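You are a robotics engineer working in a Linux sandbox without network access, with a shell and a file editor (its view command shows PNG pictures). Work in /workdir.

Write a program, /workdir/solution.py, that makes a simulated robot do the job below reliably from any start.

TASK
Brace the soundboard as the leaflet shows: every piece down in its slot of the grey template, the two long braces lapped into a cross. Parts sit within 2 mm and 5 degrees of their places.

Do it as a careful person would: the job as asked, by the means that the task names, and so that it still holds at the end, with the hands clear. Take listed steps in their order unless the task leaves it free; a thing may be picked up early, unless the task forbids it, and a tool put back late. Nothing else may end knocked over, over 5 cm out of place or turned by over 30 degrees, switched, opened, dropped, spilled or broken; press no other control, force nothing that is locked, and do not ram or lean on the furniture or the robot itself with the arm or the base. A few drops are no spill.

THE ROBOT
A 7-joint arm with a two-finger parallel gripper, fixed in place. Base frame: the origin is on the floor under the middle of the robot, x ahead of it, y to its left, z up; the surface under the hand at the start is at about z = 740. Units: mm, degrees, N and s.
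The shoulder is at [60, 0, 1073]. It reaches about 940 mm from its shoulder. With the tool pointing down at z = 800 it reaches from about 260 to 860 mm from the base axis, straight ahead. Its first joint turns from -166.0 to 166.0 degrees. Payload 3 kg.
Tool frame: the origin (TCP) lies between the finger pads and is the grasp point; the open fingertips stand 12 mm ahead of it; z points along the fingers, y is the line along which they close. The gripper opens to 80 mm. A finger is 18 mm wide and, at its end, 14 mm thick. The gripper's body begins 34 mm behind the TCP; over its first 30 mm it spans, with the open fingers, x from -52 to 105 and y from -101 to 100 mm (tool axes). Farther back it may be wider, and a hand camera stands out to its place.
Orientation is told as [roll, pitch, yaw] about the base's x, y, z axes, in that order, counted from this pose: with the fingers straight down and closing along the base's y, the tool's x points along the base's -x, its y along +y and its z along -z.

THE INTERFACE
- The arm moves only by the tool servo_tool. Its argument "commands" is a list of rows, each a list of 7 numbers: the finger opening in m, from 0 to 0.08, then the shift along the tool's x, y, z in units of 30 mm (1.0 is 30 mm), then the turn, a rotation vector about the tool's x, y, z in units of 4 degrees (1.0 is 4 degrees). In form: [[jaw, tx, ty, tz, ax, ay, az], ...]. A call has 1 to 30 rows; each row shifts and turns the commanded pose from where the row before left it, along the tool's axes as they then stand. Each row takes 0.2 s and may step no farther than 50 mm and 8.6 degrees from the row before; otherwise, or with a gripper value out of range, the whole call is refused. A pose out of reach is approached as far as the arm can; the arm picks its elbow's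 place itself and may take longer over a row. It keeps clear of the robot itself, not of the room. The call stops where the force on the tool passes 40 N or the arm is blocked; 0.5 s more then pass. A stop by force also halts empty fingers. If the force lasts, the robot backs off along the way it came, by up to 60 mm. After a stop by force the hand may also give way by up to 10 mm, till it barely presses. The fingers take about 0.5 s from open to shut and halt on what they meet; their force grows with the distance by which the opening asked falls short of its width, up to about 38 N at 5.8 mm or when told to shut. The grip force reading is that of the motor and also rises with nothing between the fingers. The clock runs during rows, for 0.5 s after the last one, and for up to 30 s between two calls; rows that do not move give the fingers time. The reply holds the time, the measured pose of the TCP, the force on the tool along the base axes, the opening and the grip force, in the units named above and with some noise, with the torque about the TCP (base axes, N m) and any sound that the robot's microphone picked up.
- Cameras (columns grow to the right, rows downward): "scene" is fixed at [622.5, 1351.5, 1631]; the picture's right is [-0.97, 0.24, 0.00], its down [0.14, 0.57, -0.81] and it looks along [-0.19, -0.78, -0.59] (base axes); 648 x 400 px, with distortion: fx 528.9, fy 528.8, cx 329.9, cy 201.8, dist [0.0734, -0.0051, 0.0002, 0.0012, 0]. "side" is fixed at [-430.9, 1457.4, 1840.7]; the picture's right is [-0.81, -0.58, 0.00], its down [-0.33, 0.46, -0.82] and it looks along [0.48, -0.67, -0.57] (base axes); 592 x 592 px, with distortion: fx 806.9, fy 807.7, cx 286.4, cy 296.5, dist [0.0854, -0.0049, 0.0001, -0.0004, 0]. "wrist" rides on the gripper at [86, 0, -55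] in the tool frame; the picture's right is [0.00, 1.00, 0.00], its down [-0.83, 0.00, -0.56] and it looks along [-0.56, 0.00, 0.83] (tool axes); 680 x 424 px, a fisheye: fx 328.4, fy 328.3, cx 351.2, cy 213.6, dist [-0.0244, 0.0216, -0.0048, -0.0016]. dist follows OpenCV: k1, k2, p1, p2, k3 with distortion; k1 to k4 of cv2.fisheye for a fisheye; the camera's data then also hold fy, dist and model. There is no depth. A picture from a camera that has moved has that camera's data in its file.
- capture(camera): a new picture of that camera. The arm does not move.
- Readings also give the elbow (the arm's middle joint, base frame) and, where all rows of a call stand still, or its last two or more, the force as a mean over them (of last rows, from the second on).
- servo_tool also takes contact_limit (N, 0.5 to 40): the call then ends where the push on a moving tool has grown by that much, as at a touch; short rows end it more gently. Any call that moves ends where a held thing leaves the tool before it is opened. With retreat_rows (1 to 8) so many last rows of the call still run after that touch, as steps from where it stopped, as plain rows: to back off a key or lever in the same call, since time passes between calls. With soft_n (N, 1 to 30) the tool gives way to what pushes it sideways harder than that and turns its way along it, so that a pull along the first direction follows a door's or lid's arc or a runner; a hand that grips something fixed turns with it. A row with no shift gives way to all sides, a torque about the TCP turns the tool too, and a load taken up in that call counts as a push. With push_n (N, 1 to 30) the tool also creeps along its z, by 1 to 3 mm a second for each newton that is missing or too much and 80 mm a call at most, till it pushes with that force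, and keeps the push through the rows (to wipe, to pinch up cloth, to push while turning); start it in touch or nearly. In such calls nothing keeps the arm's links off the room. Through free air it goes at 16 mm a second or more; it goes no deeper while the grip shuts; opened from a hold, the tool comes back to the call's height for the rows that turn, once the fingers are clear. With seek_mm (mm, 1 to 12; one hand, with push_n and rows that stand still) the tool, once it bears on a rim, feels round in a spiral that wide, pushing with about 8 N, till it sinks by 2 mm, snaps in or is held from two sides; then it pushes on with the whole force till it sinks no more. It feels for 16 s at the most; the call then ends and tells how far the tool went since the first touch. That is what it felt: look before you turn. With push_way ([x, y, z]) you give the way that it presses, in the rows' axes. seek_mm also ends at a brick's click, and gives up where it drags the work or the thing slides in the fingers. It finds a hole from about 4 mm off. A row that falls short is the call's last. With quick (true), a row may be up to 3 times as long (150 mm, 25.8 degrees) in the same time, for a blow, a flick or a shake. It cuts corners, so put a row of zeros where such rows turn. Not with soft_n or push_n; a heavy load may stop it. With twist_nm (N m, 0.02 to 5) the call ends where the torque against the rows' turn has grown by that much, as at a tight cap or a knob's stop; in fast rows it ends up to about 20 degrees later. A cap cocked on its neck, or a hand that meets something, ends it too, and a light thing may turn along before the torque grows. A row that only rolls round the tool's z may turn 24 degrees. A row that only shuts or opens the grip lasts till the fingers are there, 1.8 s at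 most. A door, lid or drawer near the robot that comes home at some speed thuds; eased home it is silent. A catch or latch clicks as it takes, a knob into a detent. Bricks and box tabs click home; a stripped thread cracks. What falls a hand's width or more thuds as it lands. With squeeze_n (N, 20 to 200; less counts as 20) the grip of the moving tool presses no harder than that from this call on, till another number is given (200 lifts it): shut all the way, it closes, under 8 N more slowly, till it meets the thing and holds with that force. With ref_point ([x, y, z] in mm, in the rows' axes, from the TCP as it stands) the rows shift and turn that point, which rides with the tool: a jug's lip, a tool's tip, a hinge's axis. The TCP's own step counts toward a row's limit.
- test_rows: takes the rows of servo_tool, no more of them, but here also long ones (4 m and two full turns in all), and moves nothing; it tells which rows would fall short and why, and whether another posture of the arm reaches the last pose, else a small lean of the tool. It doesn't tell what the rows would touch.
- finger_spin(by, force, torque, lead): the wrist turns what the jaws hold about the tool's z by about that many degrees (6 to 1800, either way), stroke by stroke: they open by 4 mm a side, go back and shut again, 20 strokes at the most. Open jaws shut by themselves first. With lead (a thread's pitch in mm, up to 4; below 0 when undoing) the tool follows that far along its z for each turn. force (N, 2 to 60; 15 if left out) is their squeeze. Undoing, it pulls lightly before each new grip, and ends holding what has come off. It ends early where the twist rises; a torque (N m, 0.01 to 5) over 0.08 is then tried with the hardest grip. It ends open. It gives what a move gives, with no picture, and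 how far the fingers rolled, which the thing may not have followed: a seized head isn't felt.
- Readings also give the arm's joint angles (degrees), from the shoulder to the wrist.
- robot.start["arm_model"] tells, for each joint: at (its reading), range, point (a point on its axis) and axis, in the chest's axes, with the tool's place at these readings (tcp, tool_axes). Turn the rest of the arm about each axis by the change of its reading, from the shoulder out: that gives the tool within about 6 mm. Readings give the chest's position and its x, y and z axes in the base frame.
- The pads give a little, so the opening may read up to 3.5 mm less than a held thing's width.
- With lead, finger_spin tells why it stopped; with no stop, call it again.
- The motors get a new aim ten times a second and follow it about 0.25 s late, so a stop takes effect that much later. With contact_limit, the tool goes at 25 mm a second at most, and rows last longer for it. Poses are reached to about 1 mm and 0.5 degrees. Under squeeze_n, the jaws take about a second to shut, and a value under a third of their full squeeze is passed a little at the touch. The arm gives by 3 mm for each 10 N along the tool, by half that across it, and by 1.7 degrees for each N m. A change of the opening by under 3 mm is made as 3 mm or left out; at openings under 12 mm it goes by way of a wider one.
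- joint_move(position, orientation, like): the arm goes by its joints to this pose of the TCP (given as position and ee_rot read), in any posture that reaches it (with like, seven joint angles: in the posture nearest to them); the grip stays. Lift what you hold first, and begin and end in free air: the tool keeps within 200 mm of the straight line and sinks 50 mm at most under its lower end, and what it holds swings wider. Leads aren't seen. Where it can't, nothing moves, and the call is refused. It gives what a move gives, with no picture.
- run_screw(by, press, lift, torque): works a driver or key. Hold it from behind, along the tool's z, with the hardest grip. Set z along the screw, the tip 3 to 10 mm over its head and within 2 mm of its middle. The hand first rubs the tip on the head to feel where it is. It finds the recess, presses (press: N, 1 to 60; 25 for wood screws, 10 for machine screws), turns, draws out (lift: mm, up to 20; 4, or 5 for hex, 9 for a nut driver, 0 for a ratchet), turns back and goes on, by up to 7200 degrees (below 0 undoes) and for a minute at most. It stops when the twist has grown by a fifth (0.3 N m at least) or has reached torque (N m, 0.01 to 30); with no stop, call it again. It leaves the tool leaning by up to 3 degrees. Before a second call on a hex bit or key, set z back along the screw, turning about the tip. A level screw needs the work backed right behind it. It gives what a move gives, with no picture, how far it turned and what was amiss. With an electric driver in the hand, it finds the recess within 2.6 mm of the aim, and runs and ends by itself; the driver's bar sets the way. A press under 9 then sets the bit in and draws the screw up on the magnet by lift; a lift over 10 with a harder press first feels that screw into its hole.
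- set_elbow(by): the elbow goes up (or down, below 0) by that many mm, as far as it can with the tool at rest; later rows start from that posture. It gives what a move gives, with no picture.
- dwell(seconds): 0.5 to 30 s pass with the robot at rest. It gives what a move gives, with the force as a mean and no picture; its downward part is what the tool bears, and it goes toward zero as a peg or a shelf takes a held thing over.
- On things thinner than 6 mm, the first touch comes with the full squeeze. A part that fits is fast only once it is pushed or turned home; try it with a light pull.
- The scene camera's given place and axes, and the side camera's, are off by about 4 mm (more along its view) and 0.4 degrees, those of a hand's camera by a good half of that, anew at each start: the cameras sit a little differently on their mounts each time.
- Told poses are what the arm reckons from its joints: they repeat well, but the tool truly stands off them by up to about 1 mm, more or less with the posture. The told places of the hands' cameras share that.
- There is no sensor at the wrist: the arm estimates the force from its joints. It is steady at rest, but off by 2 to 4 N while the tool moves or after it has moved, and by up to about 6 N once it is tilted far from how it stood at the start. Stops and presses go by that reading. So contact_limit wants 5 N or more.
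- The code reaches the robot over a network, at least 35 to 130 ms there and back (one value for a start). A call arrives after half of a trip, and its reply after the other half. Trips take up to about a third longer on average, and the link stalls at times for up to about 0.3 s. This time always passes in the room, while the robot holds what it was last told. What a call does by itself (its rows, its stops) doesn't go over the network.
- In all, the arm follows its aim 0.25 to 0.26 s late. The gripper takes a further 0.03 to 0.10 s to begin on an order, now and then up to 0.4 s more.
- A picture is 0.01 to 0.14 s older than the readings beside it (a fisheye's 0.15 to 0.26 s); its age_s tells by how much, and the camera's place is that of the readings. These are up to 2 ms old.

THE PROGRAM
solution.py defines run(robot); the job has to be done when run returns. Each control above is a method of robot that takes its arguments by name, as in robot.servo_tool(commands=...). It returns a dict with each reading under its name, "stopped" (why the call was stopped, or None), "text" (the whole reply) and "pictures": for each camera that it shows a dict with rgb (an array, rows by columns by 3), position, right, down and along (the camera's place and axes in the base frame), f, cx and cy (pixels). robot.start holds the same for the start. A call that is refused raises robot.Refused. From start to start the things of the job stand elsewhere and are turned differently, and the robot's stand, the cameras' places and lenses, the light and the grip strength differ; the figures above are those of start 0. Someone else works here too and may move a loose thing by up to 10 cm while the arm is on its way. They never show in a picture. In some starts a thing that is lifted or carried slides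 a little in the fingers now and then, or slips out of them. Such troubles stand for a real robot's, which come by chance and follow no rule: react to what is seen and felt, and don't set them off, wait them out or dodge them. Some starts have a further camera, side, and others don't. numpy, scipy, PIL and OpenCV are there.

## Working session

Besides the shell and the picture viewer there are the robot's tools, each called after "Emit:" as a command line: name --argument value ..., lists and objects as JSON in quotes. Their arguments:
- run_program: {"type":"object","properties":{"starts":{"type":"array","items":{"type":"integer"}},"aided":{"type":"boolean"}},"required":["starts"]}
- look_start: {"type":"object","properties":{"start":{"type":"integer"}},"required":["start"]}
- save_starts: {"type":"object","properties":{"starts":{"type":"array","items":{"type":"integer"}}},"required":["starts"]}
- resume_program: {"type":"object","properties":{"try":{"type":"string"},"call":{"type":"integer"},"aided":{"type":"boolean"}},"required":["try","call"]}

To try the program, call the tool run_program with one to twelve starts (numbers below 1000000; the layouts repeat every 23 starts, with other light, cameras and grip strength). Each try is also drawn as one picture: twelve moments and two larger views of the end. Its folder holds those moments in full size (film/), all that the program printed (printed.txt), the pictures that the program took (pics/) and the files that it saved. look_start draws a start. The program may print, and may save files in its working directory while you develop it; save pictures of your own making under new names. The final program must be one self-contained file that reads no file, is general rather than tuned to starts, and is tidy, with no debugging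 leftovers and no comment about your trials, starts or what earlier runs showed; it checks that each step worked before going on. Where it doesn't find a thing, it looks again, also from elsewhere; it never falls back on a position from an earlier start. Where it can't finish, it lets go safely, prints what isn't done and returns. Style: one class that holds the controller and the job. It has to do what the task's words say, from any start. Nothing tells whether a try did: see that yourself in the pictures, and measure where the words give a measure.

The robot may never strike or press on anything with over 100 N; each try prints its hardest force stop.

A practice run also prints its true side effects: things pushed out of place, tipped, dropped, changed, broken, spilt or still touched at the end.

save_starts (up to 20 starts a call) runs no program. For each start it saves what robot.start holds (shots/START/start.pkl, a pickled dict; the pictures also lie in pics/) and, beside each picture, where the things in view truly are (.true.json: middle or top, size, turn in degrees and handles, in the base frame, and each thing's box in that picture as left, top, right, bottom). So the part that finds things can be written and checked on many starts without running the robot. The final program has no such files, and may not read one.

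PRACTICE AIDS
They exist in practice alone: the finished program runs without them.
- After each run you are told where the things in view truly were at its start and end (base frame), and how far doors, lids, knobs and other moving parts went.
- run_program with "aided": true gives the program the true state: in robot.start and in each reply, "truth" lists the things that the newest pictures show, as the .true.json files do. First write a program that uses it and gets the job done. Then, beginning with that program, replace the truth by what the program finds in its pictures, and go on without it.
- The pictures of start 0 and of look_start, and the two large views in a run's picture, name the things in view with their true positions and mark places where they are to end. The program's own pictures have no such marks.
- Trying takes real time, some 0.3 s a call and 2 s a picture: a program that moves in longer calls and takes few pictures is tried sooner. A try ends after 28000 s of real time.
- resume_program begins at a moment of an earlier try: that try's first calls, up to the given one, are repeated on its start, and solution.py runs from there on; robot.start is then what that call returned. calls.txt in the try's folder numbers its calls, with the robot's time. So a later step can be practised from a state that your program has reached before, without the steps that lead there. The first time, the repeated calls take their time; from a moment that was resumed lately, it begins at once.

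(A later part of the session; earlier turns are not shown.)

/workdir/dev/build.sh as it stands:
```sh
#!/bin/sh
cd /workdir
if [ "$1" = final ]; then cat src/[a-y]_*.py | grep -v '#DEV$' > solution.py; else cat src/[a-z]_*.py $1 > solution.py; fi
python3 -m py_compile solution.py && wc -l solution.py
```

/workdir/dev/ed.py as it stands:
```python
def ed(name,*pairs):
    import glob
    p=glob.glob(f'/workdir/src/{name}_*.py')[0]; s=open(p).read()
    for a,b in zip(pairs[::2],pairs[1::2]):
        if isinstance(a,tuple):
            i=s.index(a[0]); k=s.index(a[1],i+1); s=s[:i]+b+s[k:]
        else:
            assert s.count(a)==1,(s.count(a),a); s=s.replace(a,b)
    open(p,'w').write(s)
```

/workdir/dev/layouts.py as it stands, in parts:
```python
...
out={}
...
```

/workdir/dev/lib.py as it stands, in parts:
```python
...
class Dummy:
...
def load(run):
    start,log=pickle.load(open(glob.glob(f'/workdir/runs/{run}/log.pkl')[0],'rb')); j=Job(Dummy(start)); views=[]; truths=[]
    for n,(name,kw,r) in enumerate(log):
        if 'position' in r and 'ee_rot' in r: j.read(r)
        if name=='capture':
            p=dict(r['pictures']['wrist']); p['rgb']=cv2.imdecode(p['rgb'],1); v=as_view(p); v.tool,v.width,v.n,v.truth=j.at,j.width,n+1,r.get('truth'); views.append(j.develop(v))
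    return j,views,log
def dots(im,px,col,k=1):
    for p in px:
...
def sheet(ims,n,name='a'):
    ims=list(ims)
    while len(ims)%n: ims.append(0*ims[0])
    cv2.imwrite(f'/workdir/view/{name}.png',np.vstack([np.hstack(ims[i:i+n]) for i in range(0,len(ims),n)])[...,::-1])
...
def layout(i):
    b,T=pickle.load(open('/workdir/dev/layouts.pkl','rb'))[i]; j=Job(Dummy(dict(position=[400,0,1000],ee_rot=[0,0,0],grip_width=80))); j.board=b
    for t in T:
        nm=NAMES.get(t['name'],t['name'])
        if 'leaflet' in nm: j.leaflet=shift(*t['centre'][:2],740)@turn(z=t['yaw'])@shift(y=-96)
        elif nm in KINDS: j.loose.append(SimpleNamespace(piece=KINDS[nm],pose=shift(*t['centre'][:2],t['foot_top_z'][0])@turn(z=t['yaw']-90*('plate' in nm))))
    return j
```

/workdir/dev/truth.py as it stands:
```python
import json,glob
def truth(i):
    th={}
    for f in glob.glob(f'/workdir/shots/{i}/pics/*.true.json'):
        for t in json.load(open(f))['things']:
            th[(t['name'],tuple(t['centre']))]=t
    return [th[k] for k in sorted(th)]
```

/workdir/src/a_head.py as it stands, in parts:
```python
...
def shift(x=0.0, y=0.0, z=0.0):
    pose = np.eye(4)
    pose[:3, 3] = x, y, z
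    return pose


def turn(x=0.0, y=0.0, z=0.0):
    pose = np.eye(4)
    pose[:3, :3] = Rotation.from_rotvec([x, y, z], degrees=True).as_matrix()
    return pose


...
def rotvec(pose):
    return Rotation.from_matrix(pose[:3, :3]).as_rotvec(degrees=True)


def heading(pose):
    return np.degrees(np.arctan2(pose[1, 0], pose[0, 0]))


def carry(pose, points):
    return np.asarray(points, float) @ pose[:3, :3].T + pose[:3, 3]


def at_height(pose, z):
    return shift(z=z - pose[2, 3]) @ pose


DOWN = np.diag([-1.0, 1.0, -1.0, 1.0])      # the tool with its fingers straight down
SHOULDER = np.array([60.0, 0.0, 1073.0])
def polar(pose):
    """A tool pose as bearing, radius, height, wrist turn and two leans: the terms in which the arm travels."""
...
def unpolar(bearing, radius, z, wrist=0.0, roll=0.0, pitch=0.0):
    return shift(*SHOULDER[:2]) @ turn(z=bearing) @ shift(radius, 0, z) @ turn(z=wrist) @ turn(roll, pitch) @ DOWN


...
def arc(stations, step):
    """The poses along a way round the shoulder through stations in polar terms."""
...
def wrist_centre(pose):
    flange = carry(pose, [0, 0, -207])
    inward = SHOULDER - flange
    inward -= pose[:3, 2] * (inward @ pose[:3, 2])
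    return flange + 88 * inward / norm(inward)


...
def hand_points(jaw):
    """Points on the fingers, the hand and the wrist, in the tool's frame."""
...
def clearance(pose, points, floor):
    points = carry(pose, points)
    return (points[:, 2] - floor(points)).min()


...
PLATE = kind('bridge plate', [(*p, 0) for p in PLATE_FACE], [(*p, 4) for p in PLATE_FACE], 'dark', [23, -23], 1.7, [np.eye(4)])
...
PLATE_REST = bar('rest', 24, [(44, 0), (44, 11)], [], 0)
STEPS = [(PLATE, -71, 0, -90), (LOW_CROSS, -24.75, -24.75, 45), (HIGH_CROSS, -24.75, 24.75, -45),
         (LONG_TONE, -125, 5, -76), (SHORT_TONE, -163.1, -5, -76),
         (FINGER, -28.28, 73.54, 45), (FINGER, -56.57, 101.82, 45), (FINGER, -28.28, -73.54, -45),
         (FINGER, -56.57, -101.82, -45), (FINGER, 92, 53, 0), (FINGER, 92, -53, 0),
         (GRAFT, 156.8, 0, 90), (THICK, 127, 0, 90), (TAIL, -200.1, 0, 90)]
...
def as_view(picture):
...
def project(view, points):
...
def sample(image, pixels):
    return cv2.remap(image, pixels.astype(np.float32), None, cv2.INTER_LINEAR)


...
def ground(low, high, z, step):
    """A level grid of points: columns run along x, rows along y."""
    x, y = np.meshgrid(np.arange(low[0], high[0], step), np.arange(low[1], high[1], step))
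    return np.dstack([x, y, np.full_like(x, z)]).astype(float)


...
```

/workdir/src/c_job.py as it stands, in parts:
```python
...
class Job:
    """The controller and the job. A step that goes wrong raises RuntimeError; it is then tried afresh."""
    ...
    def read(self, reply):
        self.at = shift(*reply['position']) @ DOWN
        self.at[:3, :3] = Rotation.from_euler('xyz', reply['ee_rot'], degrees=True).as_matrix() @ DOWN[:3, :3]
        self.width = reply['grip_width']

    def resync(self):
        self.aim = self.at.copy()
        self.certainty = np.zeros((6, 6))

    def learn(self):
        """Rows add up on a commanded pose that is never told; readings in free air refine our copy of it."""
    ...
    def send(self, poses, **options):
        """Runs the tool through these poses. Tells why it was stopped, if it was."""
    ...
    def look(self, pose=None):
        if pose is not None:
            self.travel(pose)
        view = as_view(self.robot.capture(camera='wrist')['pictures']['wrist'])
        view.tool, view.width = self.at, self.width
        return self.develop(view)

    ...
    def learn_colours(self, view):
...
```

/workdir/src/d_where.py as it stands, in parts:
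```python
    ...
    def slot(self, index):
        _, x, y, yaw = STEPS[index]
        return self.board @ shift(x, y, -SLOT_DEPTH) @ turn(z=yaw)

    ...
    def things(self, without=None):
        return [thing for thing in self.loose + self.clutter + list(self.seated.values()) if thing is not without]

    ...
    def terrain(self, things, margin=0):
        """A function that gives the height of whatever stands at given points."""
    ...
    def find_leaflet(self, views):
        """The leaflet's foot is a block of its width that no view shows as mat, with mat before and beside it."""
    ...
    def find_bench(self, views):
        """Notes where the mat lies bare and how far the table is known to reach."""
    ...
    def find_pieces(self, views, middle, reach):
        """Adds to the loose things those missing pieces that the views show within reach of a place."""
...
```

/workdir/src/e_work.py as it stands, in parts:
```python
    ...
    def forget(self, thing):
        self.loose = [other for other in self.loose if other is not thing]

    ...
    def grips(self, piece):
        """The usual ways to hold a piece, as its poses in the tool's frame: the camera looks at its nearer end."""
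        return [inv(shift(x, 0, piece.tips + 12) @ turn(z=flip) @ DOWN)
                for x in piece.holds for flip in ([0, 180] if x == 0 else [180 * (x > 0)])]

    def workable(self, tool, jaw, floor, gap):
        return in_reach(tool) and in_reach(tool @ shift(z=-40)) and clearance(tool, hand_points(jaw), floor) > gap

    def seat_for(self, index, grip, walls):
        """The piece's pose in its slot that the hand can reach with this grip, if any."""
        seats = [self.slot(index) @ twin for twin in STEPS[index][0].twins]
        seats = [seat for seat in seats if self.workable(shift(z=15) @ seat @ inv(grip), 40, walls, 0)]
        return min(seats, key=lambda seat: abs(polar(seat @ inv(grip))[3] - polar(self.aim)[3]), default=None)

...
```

```bash
cd /workdir; cat > dev/t16.py <<'E'
exec(open('dev/lib.py').read())
for i in range(23):
    j=layout(i); walls=j.terrain([]); out=[]
    for idx in (1,2):
        th=[t for t in j.loose if t.piece is STEPS[idx][0]]
        if not th: continue
        th=th[0]; floor=j.terrain(j.things(th),1.5)
        for g in j.grips(th.piece):
            a,b=th.pose@inv(g),j.slot(idx)@inv(g)
            out.append('%4.0f/%4.0f r%3.0f c%4.1f%s'%(polar(a)[3],polar(b)[3],polar(a)[1],clearance(a,hand_points(14),floor),' *' if j.workable(a,14,floor,.3) and j.seat_for(idx,g,walls) is not None else '  '))
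    print('%2d %4.0f %s'%(i,heading(j.board),'L' if j.leaflet is not None else '-'),' | '.join(out))
E
python3 dev/t16.py; cat dev/layouts.py
```

```text
 0  -90 -  127/ 107 r644 c 7.0 * |  -64/ -92 r576 c 7.0 * |  181/  14 r429 c 7.0 * |    2/ 191 r297 c-5.0  
 1  -45 -  135/ 147 r737 c 7.0 * |  -53/ -43 r650 c 7.0 * |  211/  58 r688 c 7.0   |   37/-133 r578 c 7.0  
 2  -45 L  162/ 148 r560 c 7.0 * |  -23/ -42 r436 c 7.0 * |  110/  59 r730 c-31.8   |  -81/-133 r697 c-95.4  
 3  -45 L  159/ 136 r703 c 7.0 * |  -25/ -56 r581 c 7.0 * |  207/  46 r629 c 7.0   |   34/ 216 r516 c 7.0  
 4  -90 L  160/ 148 r549 c 7.0 * |  -26/ -43 r427 c 7.0 * |   53/  59 r650 c 7.0 * | -135/-134 r736 c 7.0  
 5  -45 -  169/ 155 r669 c 7.0 * |  -14/ -31 r540 c 7.0 * |  216/  67 r781 c 7.0   |   42/-124 r678 c 7.0  
 6  -45 -  168/ 147 r702 c 7.0 * |  -15/ -43 r573 c 7.0 * |  211/  58 r672 c 7.0   |   38/-133 r562 c 7.0  
 7  -45 -  -60/ 148 r628 c 7.0 * |  129/ -42 r703 c 7.0 * |   30/  59 r767 c 7.0 * |  205/-133 r884 c 7.0  
 8  -90 L   -8/ 137 r654 c 7.0 * |  174/ -57 r785 c 7.0 * |  151/  47 r534 c 7.0 * |  -38/ 216 r423 c 7.0  
 9  -45 -  156/ 142 r661 c 7.0 * |  -29/ -49 r543 c 7.0 * |  204/  53 r685 c 7.0   |   30/ 222 r567 c 7.0  
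10  -45 L  -38/ 142 r498 c 7.0 * |  149/ -49 r607 c 7.0 * |  200/  53 r647 c-31.8   |   25/ 222 r525 c 7.0  
11  -90 -  151/ 135 r653 c 7.0 * |  -35/ -56 r541 c 7.0 * |  -50/  45 r591 c 7.0 * |  138/ 217 r682 c 7.0  
12  -45 -  -33/ 137 r592 c 7.0 * |  153/ -55 r707 c-5.0   |  202/  47 r635 c 7.0   |   28/ 217 r515 c 7.0  
13  -45 L  151/ 129 r612 c-5.0   |  -37/ -65 r501 c-5.0   |  202/  39 r554 c 7.0   |   29/ 210 r434 c 7.0  
14  -45 -  162/ 152 r566 c 7.0 * |  -23/ -36 r442 c 7.0 * |  211/  64 r710 c 7.0   |   37/-128 r600 c 7.0  
15  -45 L  173/ 159 r527 c-5.0   |  -10/ -28 r397 c-5.0   |  216/  70 r695 c 7.0   |   43/-123 r593 c 7.0  
16  -45 -  170/ 152 r554 c 7.0 * |  -13/ -36 r425 c 7.0 * |   33/  63 r657 c 7.0 * |  208/-128 r771 c 7.0  
17  -45 -  156/ 143 r587 c 7.0 * |  -30/ -49 r469 c 7.0 * |  209/  54 r611 c 7.0   |   36/ 222 r499 c 7.0  
18  -45 -  162/ 142 r638 c 7.0 * |  -23/ -50 r514 c 7.0 * |  207/  53 r610 c 7.0   |   33/ 221 r495 c 7.0  
19  -45 -  -43/ 147 r513 c 7.0 * |  146/ -43 r617 c 7.0 * |  221/  58 r686 c 7.0   |   49/-133 r593 c 7.0  
20  -45 -   47/ 143 r515 c 7.0 * |  218/ -49 r613 c 7.0   |  205/  54 r726 c 7.0   |   31/ 222 r609 c 7.0  
21  -45 L  149/ 142 r659 c 7.0 * |  -38/ -49 r550 c 7.0 * |  206/  53 r626 c 7.0   |   32/ 222 r510 c 7.0  
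22  -45 -  160/ 137 r742 c 7.0 * |  -24/ -54 r620 c 7.0 * |   47/  47 r472 c 7.0 * |  217/ 218 r570 c 7.0  
exec(open('dev/lib.py').read()); exec(open('dev/truth.py').read())
out={}
for i in range(23):
    st=pickle.load(open(f'shots/{i}/start.pkl','rb')); vs=[as_view(p) for p in st['pictures'].values()]
    l,b=max((spot_board(v,(0,-600),(1000,700),760,4,(-90,-45)) for v in vs),key=lambda m:m[0]); T=truth(i)
    for k in (i+23,):
        if k<40: T=T+[t for t in truth(k) if not any(u['name']==t['name'] and norm(np.subtract(u['centre'],t['centre']))<25 for u in T)]
    out[i]=(b,T)
pickle.dump(out,open('dev/layouts.pkl','wb'))
```

```bash
cd /workdir; cat > dev/exp5.py <<'E'

def DEV(j):
    j.table=740; j.board=None
    def go(b,r,z,w,roll=0,pitch=0,frm=None):
        st=np.array([b,r,z,w,roll,pitch],float)
        s=j.send(arc([DEV.last,st],30)+[unpolar(*st)]*2); DEV.last=st
        q=REC.log[-1][2]
        print(st,'err',(inv(unpolar(*st))@j.at)[:3,3],rotvec(inv(unpolar(*st))@j.at),np.round(q.get('joint_angles',q.get('joint angles',[]))),s and s[:70])
    DEV.last=polar(j.aim)
    go(60,500,1000,0); go(60,650,860,190)
    print(list(REC.log[-1][2].keys()))
    for w in (205,212,220,228): go(60,650,860,w)
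    go(60,650,860,100); go(60,550,860,-110)
    for w in (-118,-125,-135,-145): go(60,550,860,w)
    go(60,550,860,0)
    for r,l in ((780,0),(800,5),(830,15),(850,20),(860,20),(870,22),(880,25)):
        go(60,r,800,0,0,-l); print('   wc %.1f'%norm(wrist_centre(unpolar(*DEV.last))-SHOULDER))
E
dev/build.sh dev/exp5.py
```

```text
1259 solution.py
```

Emit:
run_program --starts '[0]' --aided true

```text
start 0: the program ran to its end; ended at 55 s after 21 calls; force stops 0; side effects: none; picture: runs/013_start0/film.png
truly, at the start (base frame, mm): top-notched cross brace middle [398.0, 506.0, 748.0], turned -2.0 degrees; bottom-notched cross brace middle [424.0, -21.0, 748.0], turned -2.0 degrees; thick cross bar middle [503.0, -60.0, 748.0], turned 1.0 degrees; long tone bar middle [413.0, 570.0, 747.0], turned 6.0 degrees; short tone bar middle [259.0, 585.0, 747.0], turned -53.0 degrees; finger brace middle [356.0, 607.0, 746.0], turned -177.0 degrees; finger brace middle [598.0, 509.0, 746.0], turned -43.0 degrees; finger brace middle [319.0, 719.0, 746.0], turned -143.0 degrees; finger brace middle [401.0, -245.0, 746.0], turned 103.0 degrees; finger brace middle [496.0, -285.0, 746.0], turned -173.0 degrees; finger brace middle [500.0, -228.0, 746.0], turned 120.0 degrees; flat neck graft middle [308.0, -133.0, 744.0], turned -151.0 degrees; tail block middle [482.0, 654.0, 755.0], turned -92.0 degrees; dark bridge plate middle [505.0, -145.0, 753.0], turned -110.0 degrees
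truly, at the end (base frame, mm): top-notched cross brace middle [398.0, 506.0, 748.0], turned -2.0 degrees; bottom-notched cross brace middle [424.0, -21.0, 748.0], turned -2.0 degrees; thick cross bar middle [503.0, -60.0, 748.0], turned 1.0 degrees; long tone bar middle [413.0, 570.0, 747.0], turned 6.0 degrees; short tone bar middle [259.0, 585.0, 747.0], turned -53.0 degrees; finger brace middle [356.0, 607.0, 746.0], turned -177.0 degrees; finger brace middle [598.0, 509.0, 746.0], turned -43.0 degrees; finger brace middle [319.0, 719.0, 746.0], turned -143.0 degrees; finger brace middle [401.0, -245.0, 746.0], turned 103.0 degrees; finger brace middle [496.0, -285.0, 746.0], turned -173.0 degrees; finger brace middle [500.0, -228.0, 746.0], turned 120.0 degrees; flat neck graft middle [308.0, -133.0, 744.0], turned -151.0 degrees; tail block middle [482.0, 654.0, 755.0], turned -92.0 degrees; dark bridge plate middle [505.0, -145.0, 753.0], turned -110.0 degrees; ruler middle [810.0, 680.0, 741.0], turned -78.0 degrees
  104.   -9.   43. -184.] None
['stopped', 'clock', 'position', 'ee_rot', 'force', 'mean force', 'ft_torque', 'grip_width', 'gripper_force', 'joint angles', 'elbow', "joints allow a turn about the tool's z of", 'chest position', 'chest axes', 'truth', 'pictures']
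[ 60. 650. 860. 205.   0.   0.] err [0.2  0.18 0.5 ] [-0.1  0.  -0. ] [  47.   34.   14.  104.  -12.   43. -198.] None
[ 60. 650. 860. 212.   0.   0.] err [ 0.51 -0.68  0.5 ] [-0.1 -0.   0.1] [  45.   34.   16.  104.  -13.   43. -204.] None
[ 60. 650. 860. 220.   0.   0.] err [ 0.53 -0.21  0.4 ] [-0.2 -0.1  0.2] [  40.   35.   22.  104.  -18.   44. -208.] None
[ 60. 650. 860. 228.   0.   0.] err [0.08 0.03 0.4 ] [ 0.  0. -0.] [  27.   40.   37.  103.  -32.   48. -209.] None
[ 60. 650. 860. 100.   0.   0.] err [-0.5   0.09  0.6 ] [ 0.1 -0.1 -0.2] [ 46.  34.  15. 104. -12.  43. -93.] None
[  60.  550.  860. -110.    0.    0.] err [-0.09 -0.07  0.8 ] [ 0.1 -0.  -0.4] [ 83.  21. -23. 127.  15.  34. 100.] None
[  60.  550.  860. -118.    0.    0.] err [-0.1  -0.06  0.8 ] [ 0.1  0.1 -0.2] [ 85.  22. -24. 127.  16.  34. 107.] None
[  60.  550.  860. -125.    0.    0.] err [ 0.37 -0.82  0.6 ] [ 0.1 -0.  -0.4] [ 86.  22. -25. 127.  16.  34. 113.] None
[  60.  550.  860. -135.    0.    0.] err [ 0.46 -0.6   0.6 ] [ 0.   0.1 -0.1] [ 96.  24. -35. 127.  24.  36. 119.] None
[  60.  550.  860. -145.    0.    0.] err [ 0.23 -0.48  0.6 ] [-0.1 -0.1 -0.4] [112.  32. -51. 125.  38.  41. 119.] None
[ 60. 550. 860.   0.   0.   0.] err [-0.16  0.09  0.2 ] [ 0.1  0.  -0. ] [ 88.  22. -27. 127.  17.  34. -12.] None
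[ 60. 780. 800.   0.   0.   0.] err [-0.02  1.17  0.9 ] [ 0.2 -0.  -0.2] [ 71.  66. -20.  56.  21.  60.  -8.] None
   wc 695.1
[ 60. 800. 800.   0.   0.  -5.] err [-0.19  1.31  0.82] [-0.13  0.3  -0.3 ] [ 70.  68. -19.  53.  22.  56.  -8.] None
   wc 698.3
[ 60. 830. 800.   0.   0. -15.] err [-0.09  0.96  0.65] [-0.25  0.2  -0.19] [ 70.  70. -18.  54.  23.  44.  -9.] None
   wc 698.0
[ 60. 850. 800.   0.   0. -20.] err [0.31 1.29 0.95] [-0.1   0.3  -0.28] [ 69.  74. -18.  48.  23.  41.  -9.] None
   wc 704.9
[ 60. 860. 800.   0.   0. -20.] err [0.33 1.62 0.94] [-0.17  0.   -0.19] [ 67.  79. -18.  38.  22.  45.  -7.] None
   wc 714.8
[ 60. 870. 800.   0.   0. -22.] err [1.49 2.19 0.48] [-0.21  0.1  -0.28] [ 65.  84. -16.  28.  19.  47.  -4.] None
   wc 720.0
[ 60. 880. 800.   0.   0. -25.] err [ 8.97  1.89 -3.3 ] [-0.22  2.4  -0.27] [ 64.  85. -14.  28.  17.  46.  -4.] None
   wc 723.2
calls 21 cpu 0 seated 0
```

```bash
cd /workdir; cat > dev/t17.py <<'E'
exec(open('dev/lib.py').read())
def mapof(j,lo=(150,-520),hi=(950,900),k=1.6):
    g=ground(lo,hi,0,k); h=j.terrain(j.things())(g)-740
    im=np.dstack([np.clip(h*9,0,255),np.clip(60+h*5,0,255),np.clip(h*2,0,255)]).astype(np.uint8)
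    r=np.hypot(g[...,0]-60,g[...,1]); im[abs(r-790)<1]=(255,0,0)
    return im
if __name__=='__main__':
    ims=[]
    for i in map(int,sys.argv[1].split(',')):
        im=mapof(layout(i),k=2.2); cv2.putText(im,str(i),(5,20),0,.7,(255,255,255),2); ims.append(im)
    sheet(ims,4)
E
python3 dev/t17.py 2,3,4,13,15,18,9,22
```

```text
(no output)
```

View /workdir/view/a.png

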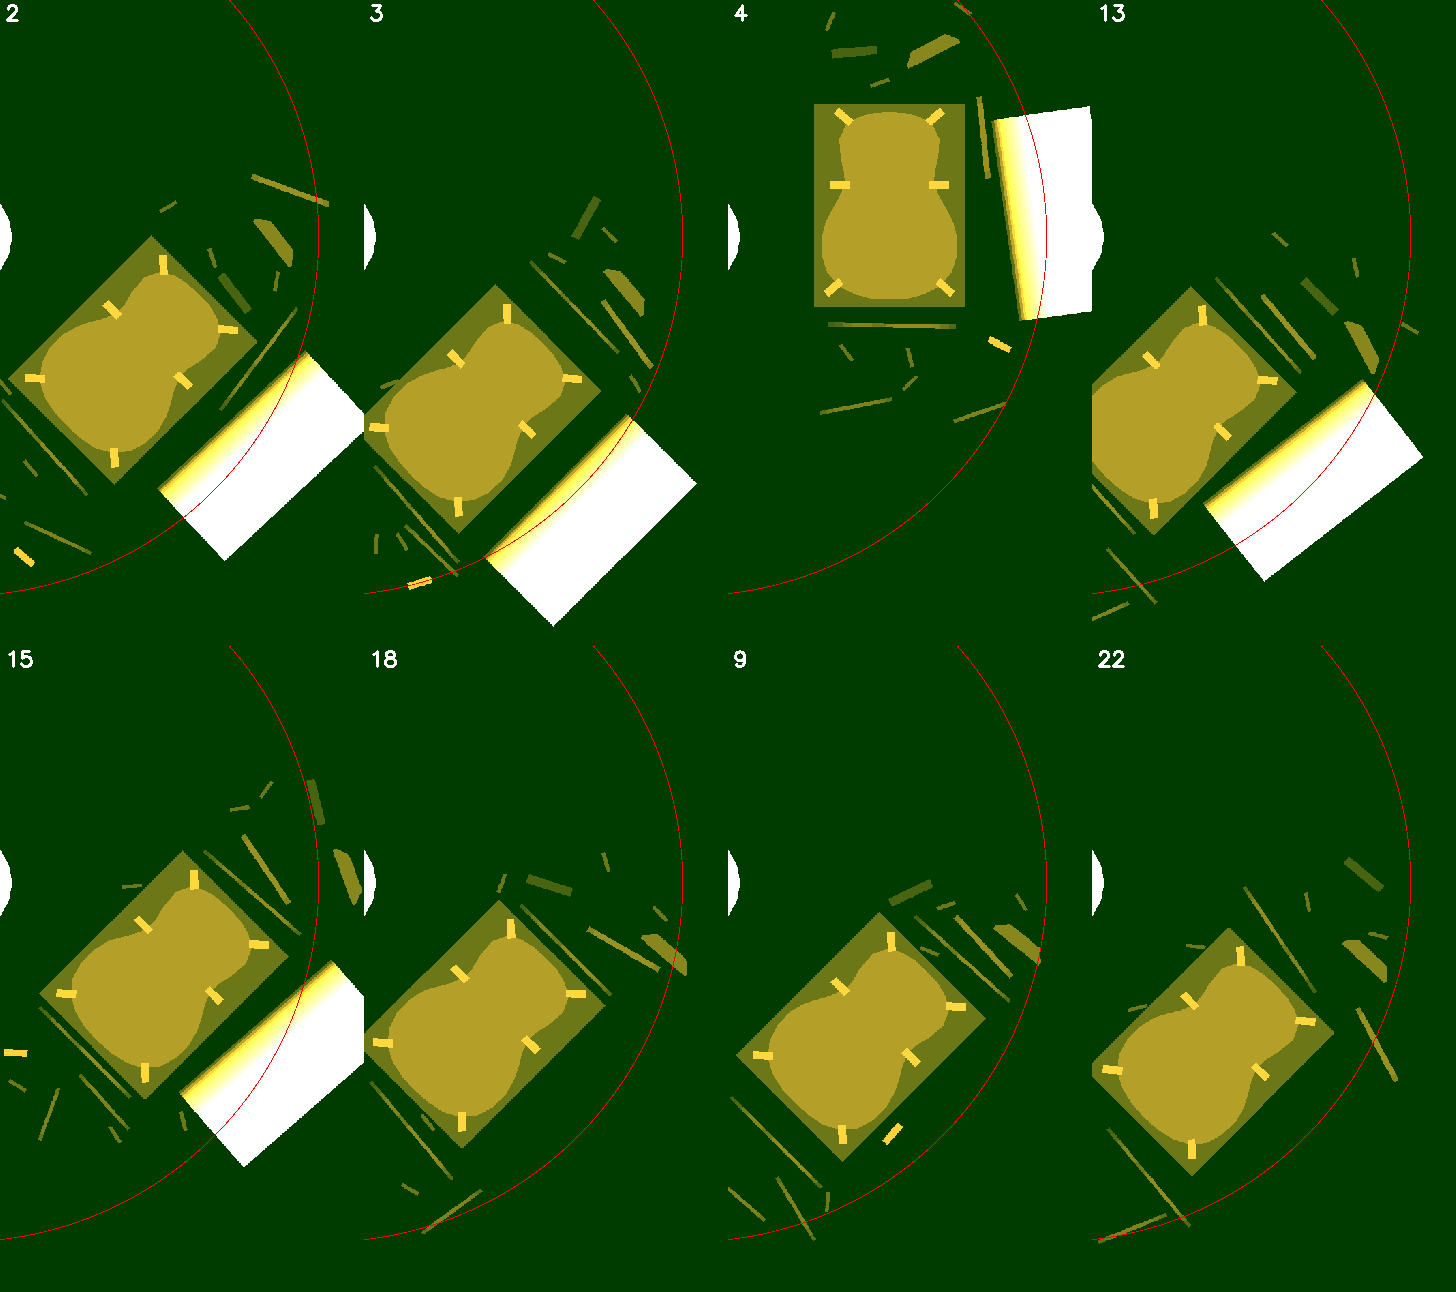

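```bash
cd /workdir; cat > dev/layouts2.py <<'E'
exec(open('dev/lib.py').read())
L=pickle.load(open('dev/layouts.pkl','rb')); out={}
for i in range(23):
    b,T=L[i]; R=turn(z=heading(b)+90); u,v,_=carry(inv(R),b[:3,3]); us,vs=5+50*round((u-5)/50),15+50*round((v-15)/50)
    b2=shift(*carry(R,(us,vs,760)))@turn(z=heading(b)); j=layout(i); known=j.leaflet; j.board=b2; j.leaflet=None
    views=[]
    for k in (i,i+23):
        if k<40:
            for n,p in pickle.load(open(f'shots/{k}/start.pkl','rb'))['pictures'].items():
                if n=='wrist': continue
                v_=as_view(p); j.learn_colours(v_); mat,grey,_,_=j.colours; c=np.dstack([v_.red,v_.blue])
                v_.mat=(norm(c-mat[:2],axis=2)/norm((grey-mat)[:2])<.5).astype(np.float32); views.append(v_)
    def seen_from_above(views,name,grid): return np.array([np.where(sample(v.clear,project(v,grid))>0,sample(v.mat,project(v,grid)),np.nan) for v in views])
    j.find_leaflet(views); f=lambda m:None if m is None else (np.round((inv(b2)@m)[:2,3]),round(heading(inv(b2)@m)))
    print(i,'%.1f %.1f'%(u-us,v-vs),f(known),f(j.leaflet))
    out[i]=(b2,T,known if known is not None else j.leaflet)
pickle.dump(out,open('dev/layouts2.pkl','wb'))
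E
python3 dev/layouts2.py 2>&1 | grep -v Warn
```

```text
0 -9.0 -7.0 None (array([ 50., 260.]), 0)
1 -3.5 2.1 None (array([ 78., 276.]), 7)
2 -1.5 -0.8 (array([ 45., 256.]), 2) (array([ 42., 255.]), 1)
3 -6.3 6.7 (array([-19., 246.]), 0) (array([-18., 258.]), 1)
4 -1.0 1.0 (array([-47., 267.]), -8) (array([-50., 275.]), -8)
5 -2.5 0.2 None (array([ 57., 276.]), 5)
6 -3.5 2.1 None (array([-46., 265.]), -1)
7 1.3 2.1 None (array([ 64., 269.]), -5)
8 -1.0 -7.0 (array([ 89., 247.]), 0) (array([ 95., 250.]), 0)
9 -3.5 -2.7 None (array([-21., 276.]), 1)
10 -1.5 0.1 (array([-61., 207.]), -2) (array([-60., 216.]), -1)
11 3.0 1.0 None (array([-30., 235.]), 6)
12 -3.5 -1.8 None (array([714.,  21.]), -91)
13 -4.4 10.5 (array([ 97., 227.]), 7) (array([ 99., 233.]), 7)
14 -0.6 -1.7 None (array([ 39., 258.]), 1)
15 -1.5 3.1 (array([ 43., 232.]), 4) (array([ 39., 244.]), 5)
16 -3.5 1.2 None (array([-39., 272.]), -7)
17 -1.5 -5.5 None (array([-25., 258.]), -9)
18 1.3 3.0 None (array([ 78., 247.]), -1)
19 -3.5 2.1 None (array([-35., 255.]), -1)
20 -4.4 -2.7 None (array([-14., 219.]), 3)
21 -1.5 0.1 (array([ 54., 239.]), -3) (array([-750.,   78.]), 89)
22 -3.5 -7.4 None (array([-21., 240.]), -3)
```

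```bash
cd /workdir/dev; python3 - <<'E'
from ed import ed
ed('a',
('def polar(pose):','def unpolar'),
'''def polar(pose, near=45.0):
    """A tool pose as bearing, radius, height, wrist turn and two leans: the terms in which the arm travels."""
    x, y, _ = pose[:3, 3] - SHOULDER
    bearing = np.degrees(np.arctan2(y, x))
    quat = Rotation.from_matrix((pose @ DOWN)[:3, :3]).as_quat()
    yaw = np.degrees(2 * np.arctan2(quat[2], quat[3]))
    roll, pitch, _ = rotvec(turn(z=-yaw) @ pose @ DOWN)
    return np.array([bearing, np.hypot(x, y), pose[2, 3], (yaw - bearing - near + 180) % 360 + near - 180, roll, pitch])


''',
('def wrist_centre(pose):','def hand_points'),
'''def stretch(pose):
    """How far the wrist is from the shoulder with the tool at this pose."""
    flange = carry(pose, [0, 0, -207])
    inward = SHOULDER - flange
    inward -= pose[:3, 2] * (inward @ pose[:3, 2])
    return norm(flange + 88 * inward / norm(inward) - SHOULDER)


def in_reach(pose, limit=710):
    return norm((pose[:3, 3] - SHOULDER)[:2]) > 245 and stretch(pose) < limit


def strain(pose):
    """How near the wrist is to the ends of its turn with the tool at this pose."""
    return max(abs(polar(pose)[3] - 45) - 150, 0)


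''',
'def chunks(piece):',
'''def between_jaws(piece, grip, axis):
    """The piece's points on the two faces that the jaws meet when they shut along one of its axes, in the tool's frame."""
    points = carry(grip, piece.points)
    near = abs(points[:, 0]) < 8
    if not near.any():
        return None
    across = piece.points[near, axis]
    return points[near][across < across.min() + 0.6], points[near][across > across.max() - 0.6]


def squeezed(piece, grip, axis):
    """The piece's pose in the tool's frame once the jaws have turned its faces to theirs and centred it, and its width."""
    swing = np.cross(grip[:3, axis] * np.sign(grip[1, axis]), [0, 1, 0])
    grip = shift(z=9) @ turn(*np.degrees(swing / np.sinc(np.arcsin(norm(swing)) / np.pi))) @ shift(z=-9) @ grip
    across = np.vstack(between_jaws(piece, grip, axis))[:, 1]
    return shift(y=-(across.min() + across.max()) / 2) @ grip, np.ptp(across)


def chunks(piece):''')
ed('c',
"        self.width = reply['grip_width']\n","        self.width, self.wrist = reply['grip_width'], -reply['joint angles'][6]\n",
"start, end = polar(self.aim), polar(goal)","start, end = polar(self.aim, self.wrist), polar(goal)",
"""        if stopped:
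            raise RuntimeError(stopped)
        self.learn()
""","""        if stopped:
            raise RuntimeError(stopped)
        if norm((self.at - self.aim)[:3, 3]) > 5:
            self.resync()
            raise RuntimeError('the arm fell short of a pose')
        self.learn()
""",
"""        bearing, _, _, wrist, _, _ = polar(shift(*point) @ turn(z=heading(self.aim @ DOWN)) @ DOWN)
""","""        bearing = polar(shift(*point) @ DOWN)[0]
""",
"return min(poses, key=lambda pose: abs(polar(pose)[3] - wrist))","return min(poses, key=self.effort)",
"    def vantage(self, point, yaws, height):",
"""    def effort(self, pose):
        return abs(polar(pose)[3] - self.wrist) + 10 * strain(pose)

    def vantage(self, point, yaws, height):""",
"""        self.find_bench(views)
        self.find_pieces(views, self.board[:3, 3], 720)
""","""        self.find_pieces(views, self.board[:3, 3], 720)
        self.find_bench(views)
""",
"poses = [self.board @ shift(x, y, 95) @ turn(z=yaw) @ DOWN for x, y, yaw in spots]\n        close = [self.look(pose) for pose in sorted(filter(in_reach, poses), key=lambda pose: polar(pose)[3])]",
"poses = [self.board @ shift(x, y, 95) @ turn(z=yaw) @ DOWN for x, y, yaw in spots]\n        poses = [pose for pose in poses if in_reach(pose) and strain(pose) < 10]\n        close = [self.look(pose) for pose in sorted(poses, key=lambda pose: polar(pose)[3])]")
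ed('d',
"        bare = cv2.medianBlur(bare, 3)\n",
"        bare = cv2.medianBlur(bare, 3) | (self.terrain(self.loose, 9)(grid) > self.terrain([], 9)(grid))\n",
"[9, 9, 0.3, 0.3, 0.1, 6] if level","[9, 9, 0.03, 0.1, 0.02, 6] if level",
"""                    self.loose.append(thing)
""","""                    self.loose.append(thing)
                    if thing.piece is PLATE and abs(thing.pose[2, 3] - self.table - PLATE_REST.height) < 2 and not self.clutter:
                        self.clutter.append(SimpleNamespace(piece=PLATE_REST, pose=at_height(thing.pose, self.table)))
""")
ed('e',
('    def grips(self, piece):','    def parking_place'),
'''    def workable(self, tool, jaw, floor, gap):
        return in_reach(tool) and clearance(tool, hand_points(jaw), floor) > gap

    def seat_for(self, index, grip, walls):
        """The piece's pose in its slot that the hand can reach with this grip, if any."""
        seats = [self.slot(index) @ twin for twin in STEPS[index][0].twins]
        seats = [seat for seat in seats if self.workable(shift(z=15) @ seat @ inv(grip), 40, walls, 0)]
        return min(seats, key=lambda seat: self.effort(seat @ inv(grip)), default=None)

    def usual_grasp(self, index, pose, floor, walls):
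        """A grasp with which a piece can go straight into its slot, if there is one: the camera looks at its nearer end."""
        piece, grasps = STEPS[index][0], []
        for x, flip in [(x, flip) for x in piece.holds for flip in ([0, 180] if x == 0 else [180 * (x > 0)])]:
            grip = inv(shift(x, 0, piece.tips + 12) @ turn(z=flip) @ DOWN)
            tool, seat = pose @ inv(grip), self.seat_for(index, grip, walls)
            if seat is not None and pose[2, 2] > 0.99 and self.workable(tool, piece.width + 7, floor, 0.3):
                cost = self.effort(tool) + 10 * strain(seat @ inv(grip)) + self.chance(200)
                grasps.append(SimpleNamespace(tool=tool, axis=1, opening=piece.width + 7, cost=cost))
        return min(grasps, key=lambda grasp: grasp.cost, default=None)

    def holds(self, thing):
        """Frames on top of a piece, however it lies, with y along an axis across which the jaws can span it."""
        piece, rotation = thing.piece, thing.pose[:3, :3]
        up = abs(rotation[2]).argmax()
        for axis in {0, 1, 2} - {up}:
            along = 3 - up - axis
            frame = np.eye(4)
            frame[:3, 1], frame[:3, 2] = np.eye(3)[axis], np.eye(3)[up] * np.sign(rotation[2, up])
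            frame[:3, 0] = np.cross(frame[:3, 1], frame[:3, 2])
            points = carry(inv(frame), piece.points)
            middle, half = (points[:, 0].max() + points[:, 0].min()) / 2, np.ptp(points[:, 0]) / 2
            places = np.arange(0, 46 if piece is PLATE else half - 2 if along == 0 else 7, 5)
            for x in np.r_[places, -places[1:]]:
                near = points[abs(points[:, 0] - middle - x) < 8]
                (_, left, bottom), (_, right, top) = near.min(0), near.max(0)
                if right - left < 65:
                    spot = thing.pose @ frame @ shift(middle + x, (left + right) / 2, top - 2)
                    yield SimpleNamespace(frame=spot, axis=axis, span=right - left, height=top - bottom, cost=abs(x) / 8 + 8 * (axis == 0))

    def any_grasp(self, thing, floor):
        """The least awkward grasp that gets hold of a piece where the usual ones do not."""
        leans = [(turn(z=flip) @ turn(roll, pitch), 1.2 * abs(roll) + 0.4 * abs(pitch))
                 for flip in (0, 180) for roll in range(-27, 28, 3) for pitch in range(-40, 41, 5)]
        options = [(hold.cost + cost + self.chance(8), hold, lean) for hold in self.holds(thing) for lean, cost in leans]
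        bodies, best = {}, SimpleNamespace(cost=np.inf)
        for cost, hold, lean in sorted(options, key=lambda option: option[0]):
            tool = hold.frame @ lean @ shift(z=12) @ DOWN
            if cost > best.cost or not in_reach(tool, 725):
                continue
            opening = max(round(hold.span) + 5.5, 12.5)
            body = bodies[opening] = bodies[opening] if opening in bodies else hand_points(opening)
            tool = tool @ shift(z=min((clearance(tool, body, floor) - 1.2) / -tool[2, 2], hold.height + 3))
            faces = between_jaws(thing.piece, inv(tool) @ thing.pose, hold.axis)
            bite = 0 if faces is None else min(12 - face[:, 2].min() for face in faces)
            if bite > 2 and in_reach(tool, 716) and min(clearance(tool @ shift(z=-z), body, floor) for z in (0, 8, 25)) > 0.7:
                cost += 60 / bite + max(stretch(tool) - 708, 0) + strain(tool) / 3
                if cost < best.cost:
                    best = SimpleNamespace(tool=tool, axis=hold.axis, opening=opening, cost=cost)
        if best.cost == np.inf:
            raise RuntimeError(f'the {thing.piece.name} lies where the hand cannot take it')
        return best

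    def chance(self, size):
        """Noise for a cost once a step has failed, so that it is not tried the same way over and over."""
        return self.dice.uniform(0, size) if self.failures else 0.0

''')
ed('c',"        self.read(robot.start)\n","        self.failures, self.dice = 0, np.random.default_rng(0)\n        self.read(robot.start)\n")
E
cd ..; python3 - <<'E'
s=open('dev/lib.py').read()
s=s.replace("b,T=pickle.load(open('/workdir/dev/layouts.pkl','rb'))[i]; j=Job(Dummy(dict(position=[400,0,1000],ee_rot=[0,0,0],grip_width=80))); j.board=b","b,T,L=pickle.load(open('/workdir/dev/layouts2.pkl','rb'))[i]; j=Job(Dummy({'position':[400,0,1000],'ee_rot':[0,0,0],'grip_width':80,'joint angles':[0]*7})); j.board=b; j.leaflet=L if i!=12 else b@shift(0,250,-20)")
s=s.replace("        if 'leaflet' in nm: j.leaflet=shift(*t['centre'][:2],740)@turn(z=t['yaw'])@shift(y=-96)\n        elif","        if")
s=s.replace("    return j\n","    j.clutter=[SimpleNamespace(piece=PLATE_REST,pose=at_height(t.pose,740)) for t in j.loose if t.piece is PLATE]\n    return j\n") if 'j.clutter=[' not in s else s
open('dev/lib.py','w').write(s)
E
cat > dev/t14.py <<'E'
exec(open('dev/lib.py').read())
for i in (map(int,sys.argv[1].split(',')) if sys.argv[1:] else range(23)):
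    j=layout(i); walls=j.terrain([]); out=[]
    order=[s[0] for s in STEPS]
    for th in sorted(j.loose,key=lambda t:[p is t.piece for p in order].index(True)):
        idx=[p is th.piece for p in order].index(True); floor=j.terrain(j.things(th),1.0)
        if j.vantage(j.middle(th),[heading(th.pose)+90,heading(th.pose)-90],42+th.piece.length/9) is None: out.append('NOVIEW '+th.piece.name)
        if j.usual_grasp(idx,th.pose,floor,walls) is None:
            r=polar(th.pose@DOWN)[1]; t=time.time()
            try:
                G=j.any_grasp(th,floor); g=inv(th.pose)@G.tool; bite=min(12-f[:,2].min() for f in between_jaws(th.piece,inv(g),G.axis))
                out.append('%s r%.0f a%d x%.0f b%.1f (%.0f %.0f)'%(th.piece.name[:6],r,G.axis,g[0,3],bite,*np.degrees(np.arcsin(G.tool[2,1::-1])))+(' %.0fs'%(time.time()-t))*(time.time()-t>3))
            except RuntimeError: out.append('FAIL %s r%.0f'%(th.piece.name,r))
        j.forget(th)
    print(i,'; '.join(out))
E
python3 dev/t14.py
```

```text
0 
1 finger r800 a1 x0 b9.6 (-3 0); finger r794 a1 x10 b10.8 (0 0)
2 bottom r711 a1 x125 b7.9 (0 0); finger r345 a0 x0 b5.8 (0 0)
3 short  r801 a1 x15 b12.8 (0 0); finger r355 a1 x-12 b4.9 (3 -15)
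4 thick  r687 a1 x86 b7.4 (0 -10); tail b r726 a1 x20 b11.2 (0 0)Traceback (most recent call last):
  File "/workdir/dev/t14.py", line 11, in <module>
    G=j.any_grasp(th,floor); g=inv(th.pose)@G.tool; bite=min(12-f[:,2].min() for f in between_jaws(th.piece,inv(g),G.axis))
  File "<string>", line 1035, in any_grasp
  File "<string>", line 1026, in holds
    return umr_minimum(a, axis, None, out, keepdims, initial, where)
ValueError: zero-size array to reduction operation minimum which has no identity
```

```bash
cd /workdir/dev; python3 - <<'E'
from ed import ed
ed('e',"places = np.arange(0, 46 if piece is PLATE else half - 2 if along == 0 else 7, 5)","places = np.arange(0, 7 if along else 46 if piece is PLATE else half - 4, 5)")
E
cd ..; python3 dev/t14.py
```

```text
0 
1 finger r800 a1 x0 b9.6 (-3 0); finger r794 a1 x10 b10.8 (0 0)
2 bottom r711 a1 x125 b7.9 (0 0); finger r345 a0 x0 b5.8 (0 0)
3 short  r801 a1 x15 b12.8 (0 0); finger r355 a1 x-12 b4.9 (3 -15)
4 thick  r687 a1 x86 b7.4 (0 -10); tail b r726 a1 x20 b11.2 (0 0)
5 bridge r861 a1 x47 b6.5 (-3 -20); long t r724 a1 x-20 b12.8 (0 0); short  r815 a1 x-6 b12.7 (0 15); neck g r854 a1 x-43 b5.1 (3 35)
6 bridge r833 a1 x32 b11.2 (0 -20); thick  r871 a1 x-46 b14.2 (0 -20)
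7 finger r332 a0 x-0 b5.8 (0 0); finger r688 a0 x-0 b4.9 (0 -5); finger r755 a1 x-5 b10.8 (0 0)
8 short  r857 a1 x0 b4.4 (21 0)
9 finger r553 a1 x-10 b10.8 (0 0); tail b r713 a0 x0 b28.8 (0 0)
10 
11 
12 long t r802 a1 x-20 b12.6 (0 -5); neck g r825 a1 x-36 b6.6 (0 -5)
13 short  r838 a1 x20 b6.8 (15 0); finger r806 a1 x-1 b10.8 (0 -10); finger r814 a1 x1 b10.8 (0 -10)
14 bridge r881 a1 x47 b7.4 (0 -25); long t r633 a1 x40 b12.3 (0 0)
15 bridge r857 a1 x30 b4.5 (11 30); FAIL finger brace r719; neck g r804 a1 x-0 b5.0 (3 0)
16 finger r805 a1 x5 b10.3 (0 5); finger r793 a1 x0 b9.6 (-3 0); neck g r804 a1 x10 b5.0 (-3 0)
17 
18 finger r575 a0 x0 b5.8 (0 0)
19 bridge r861 a1 x34 b7.3 (9 30); thick  r760 a1 x80 b12.4 (0 0); tail b r792 a0 x0 b28.8 (0 0)
20 long t r672 a1 x30 b12.8 (0 0); short  r833 a1 x-6 b9.0 (-9 -10); finger r797 a1 x0 b9.6 (-3 0)
21 finger r769 a1 x-10 b10.8 (0 0)
22 finger r334 a1 x-10 b10.8 (0 0); thick  r800 a1 x-40 b15.8 (0 0)
```

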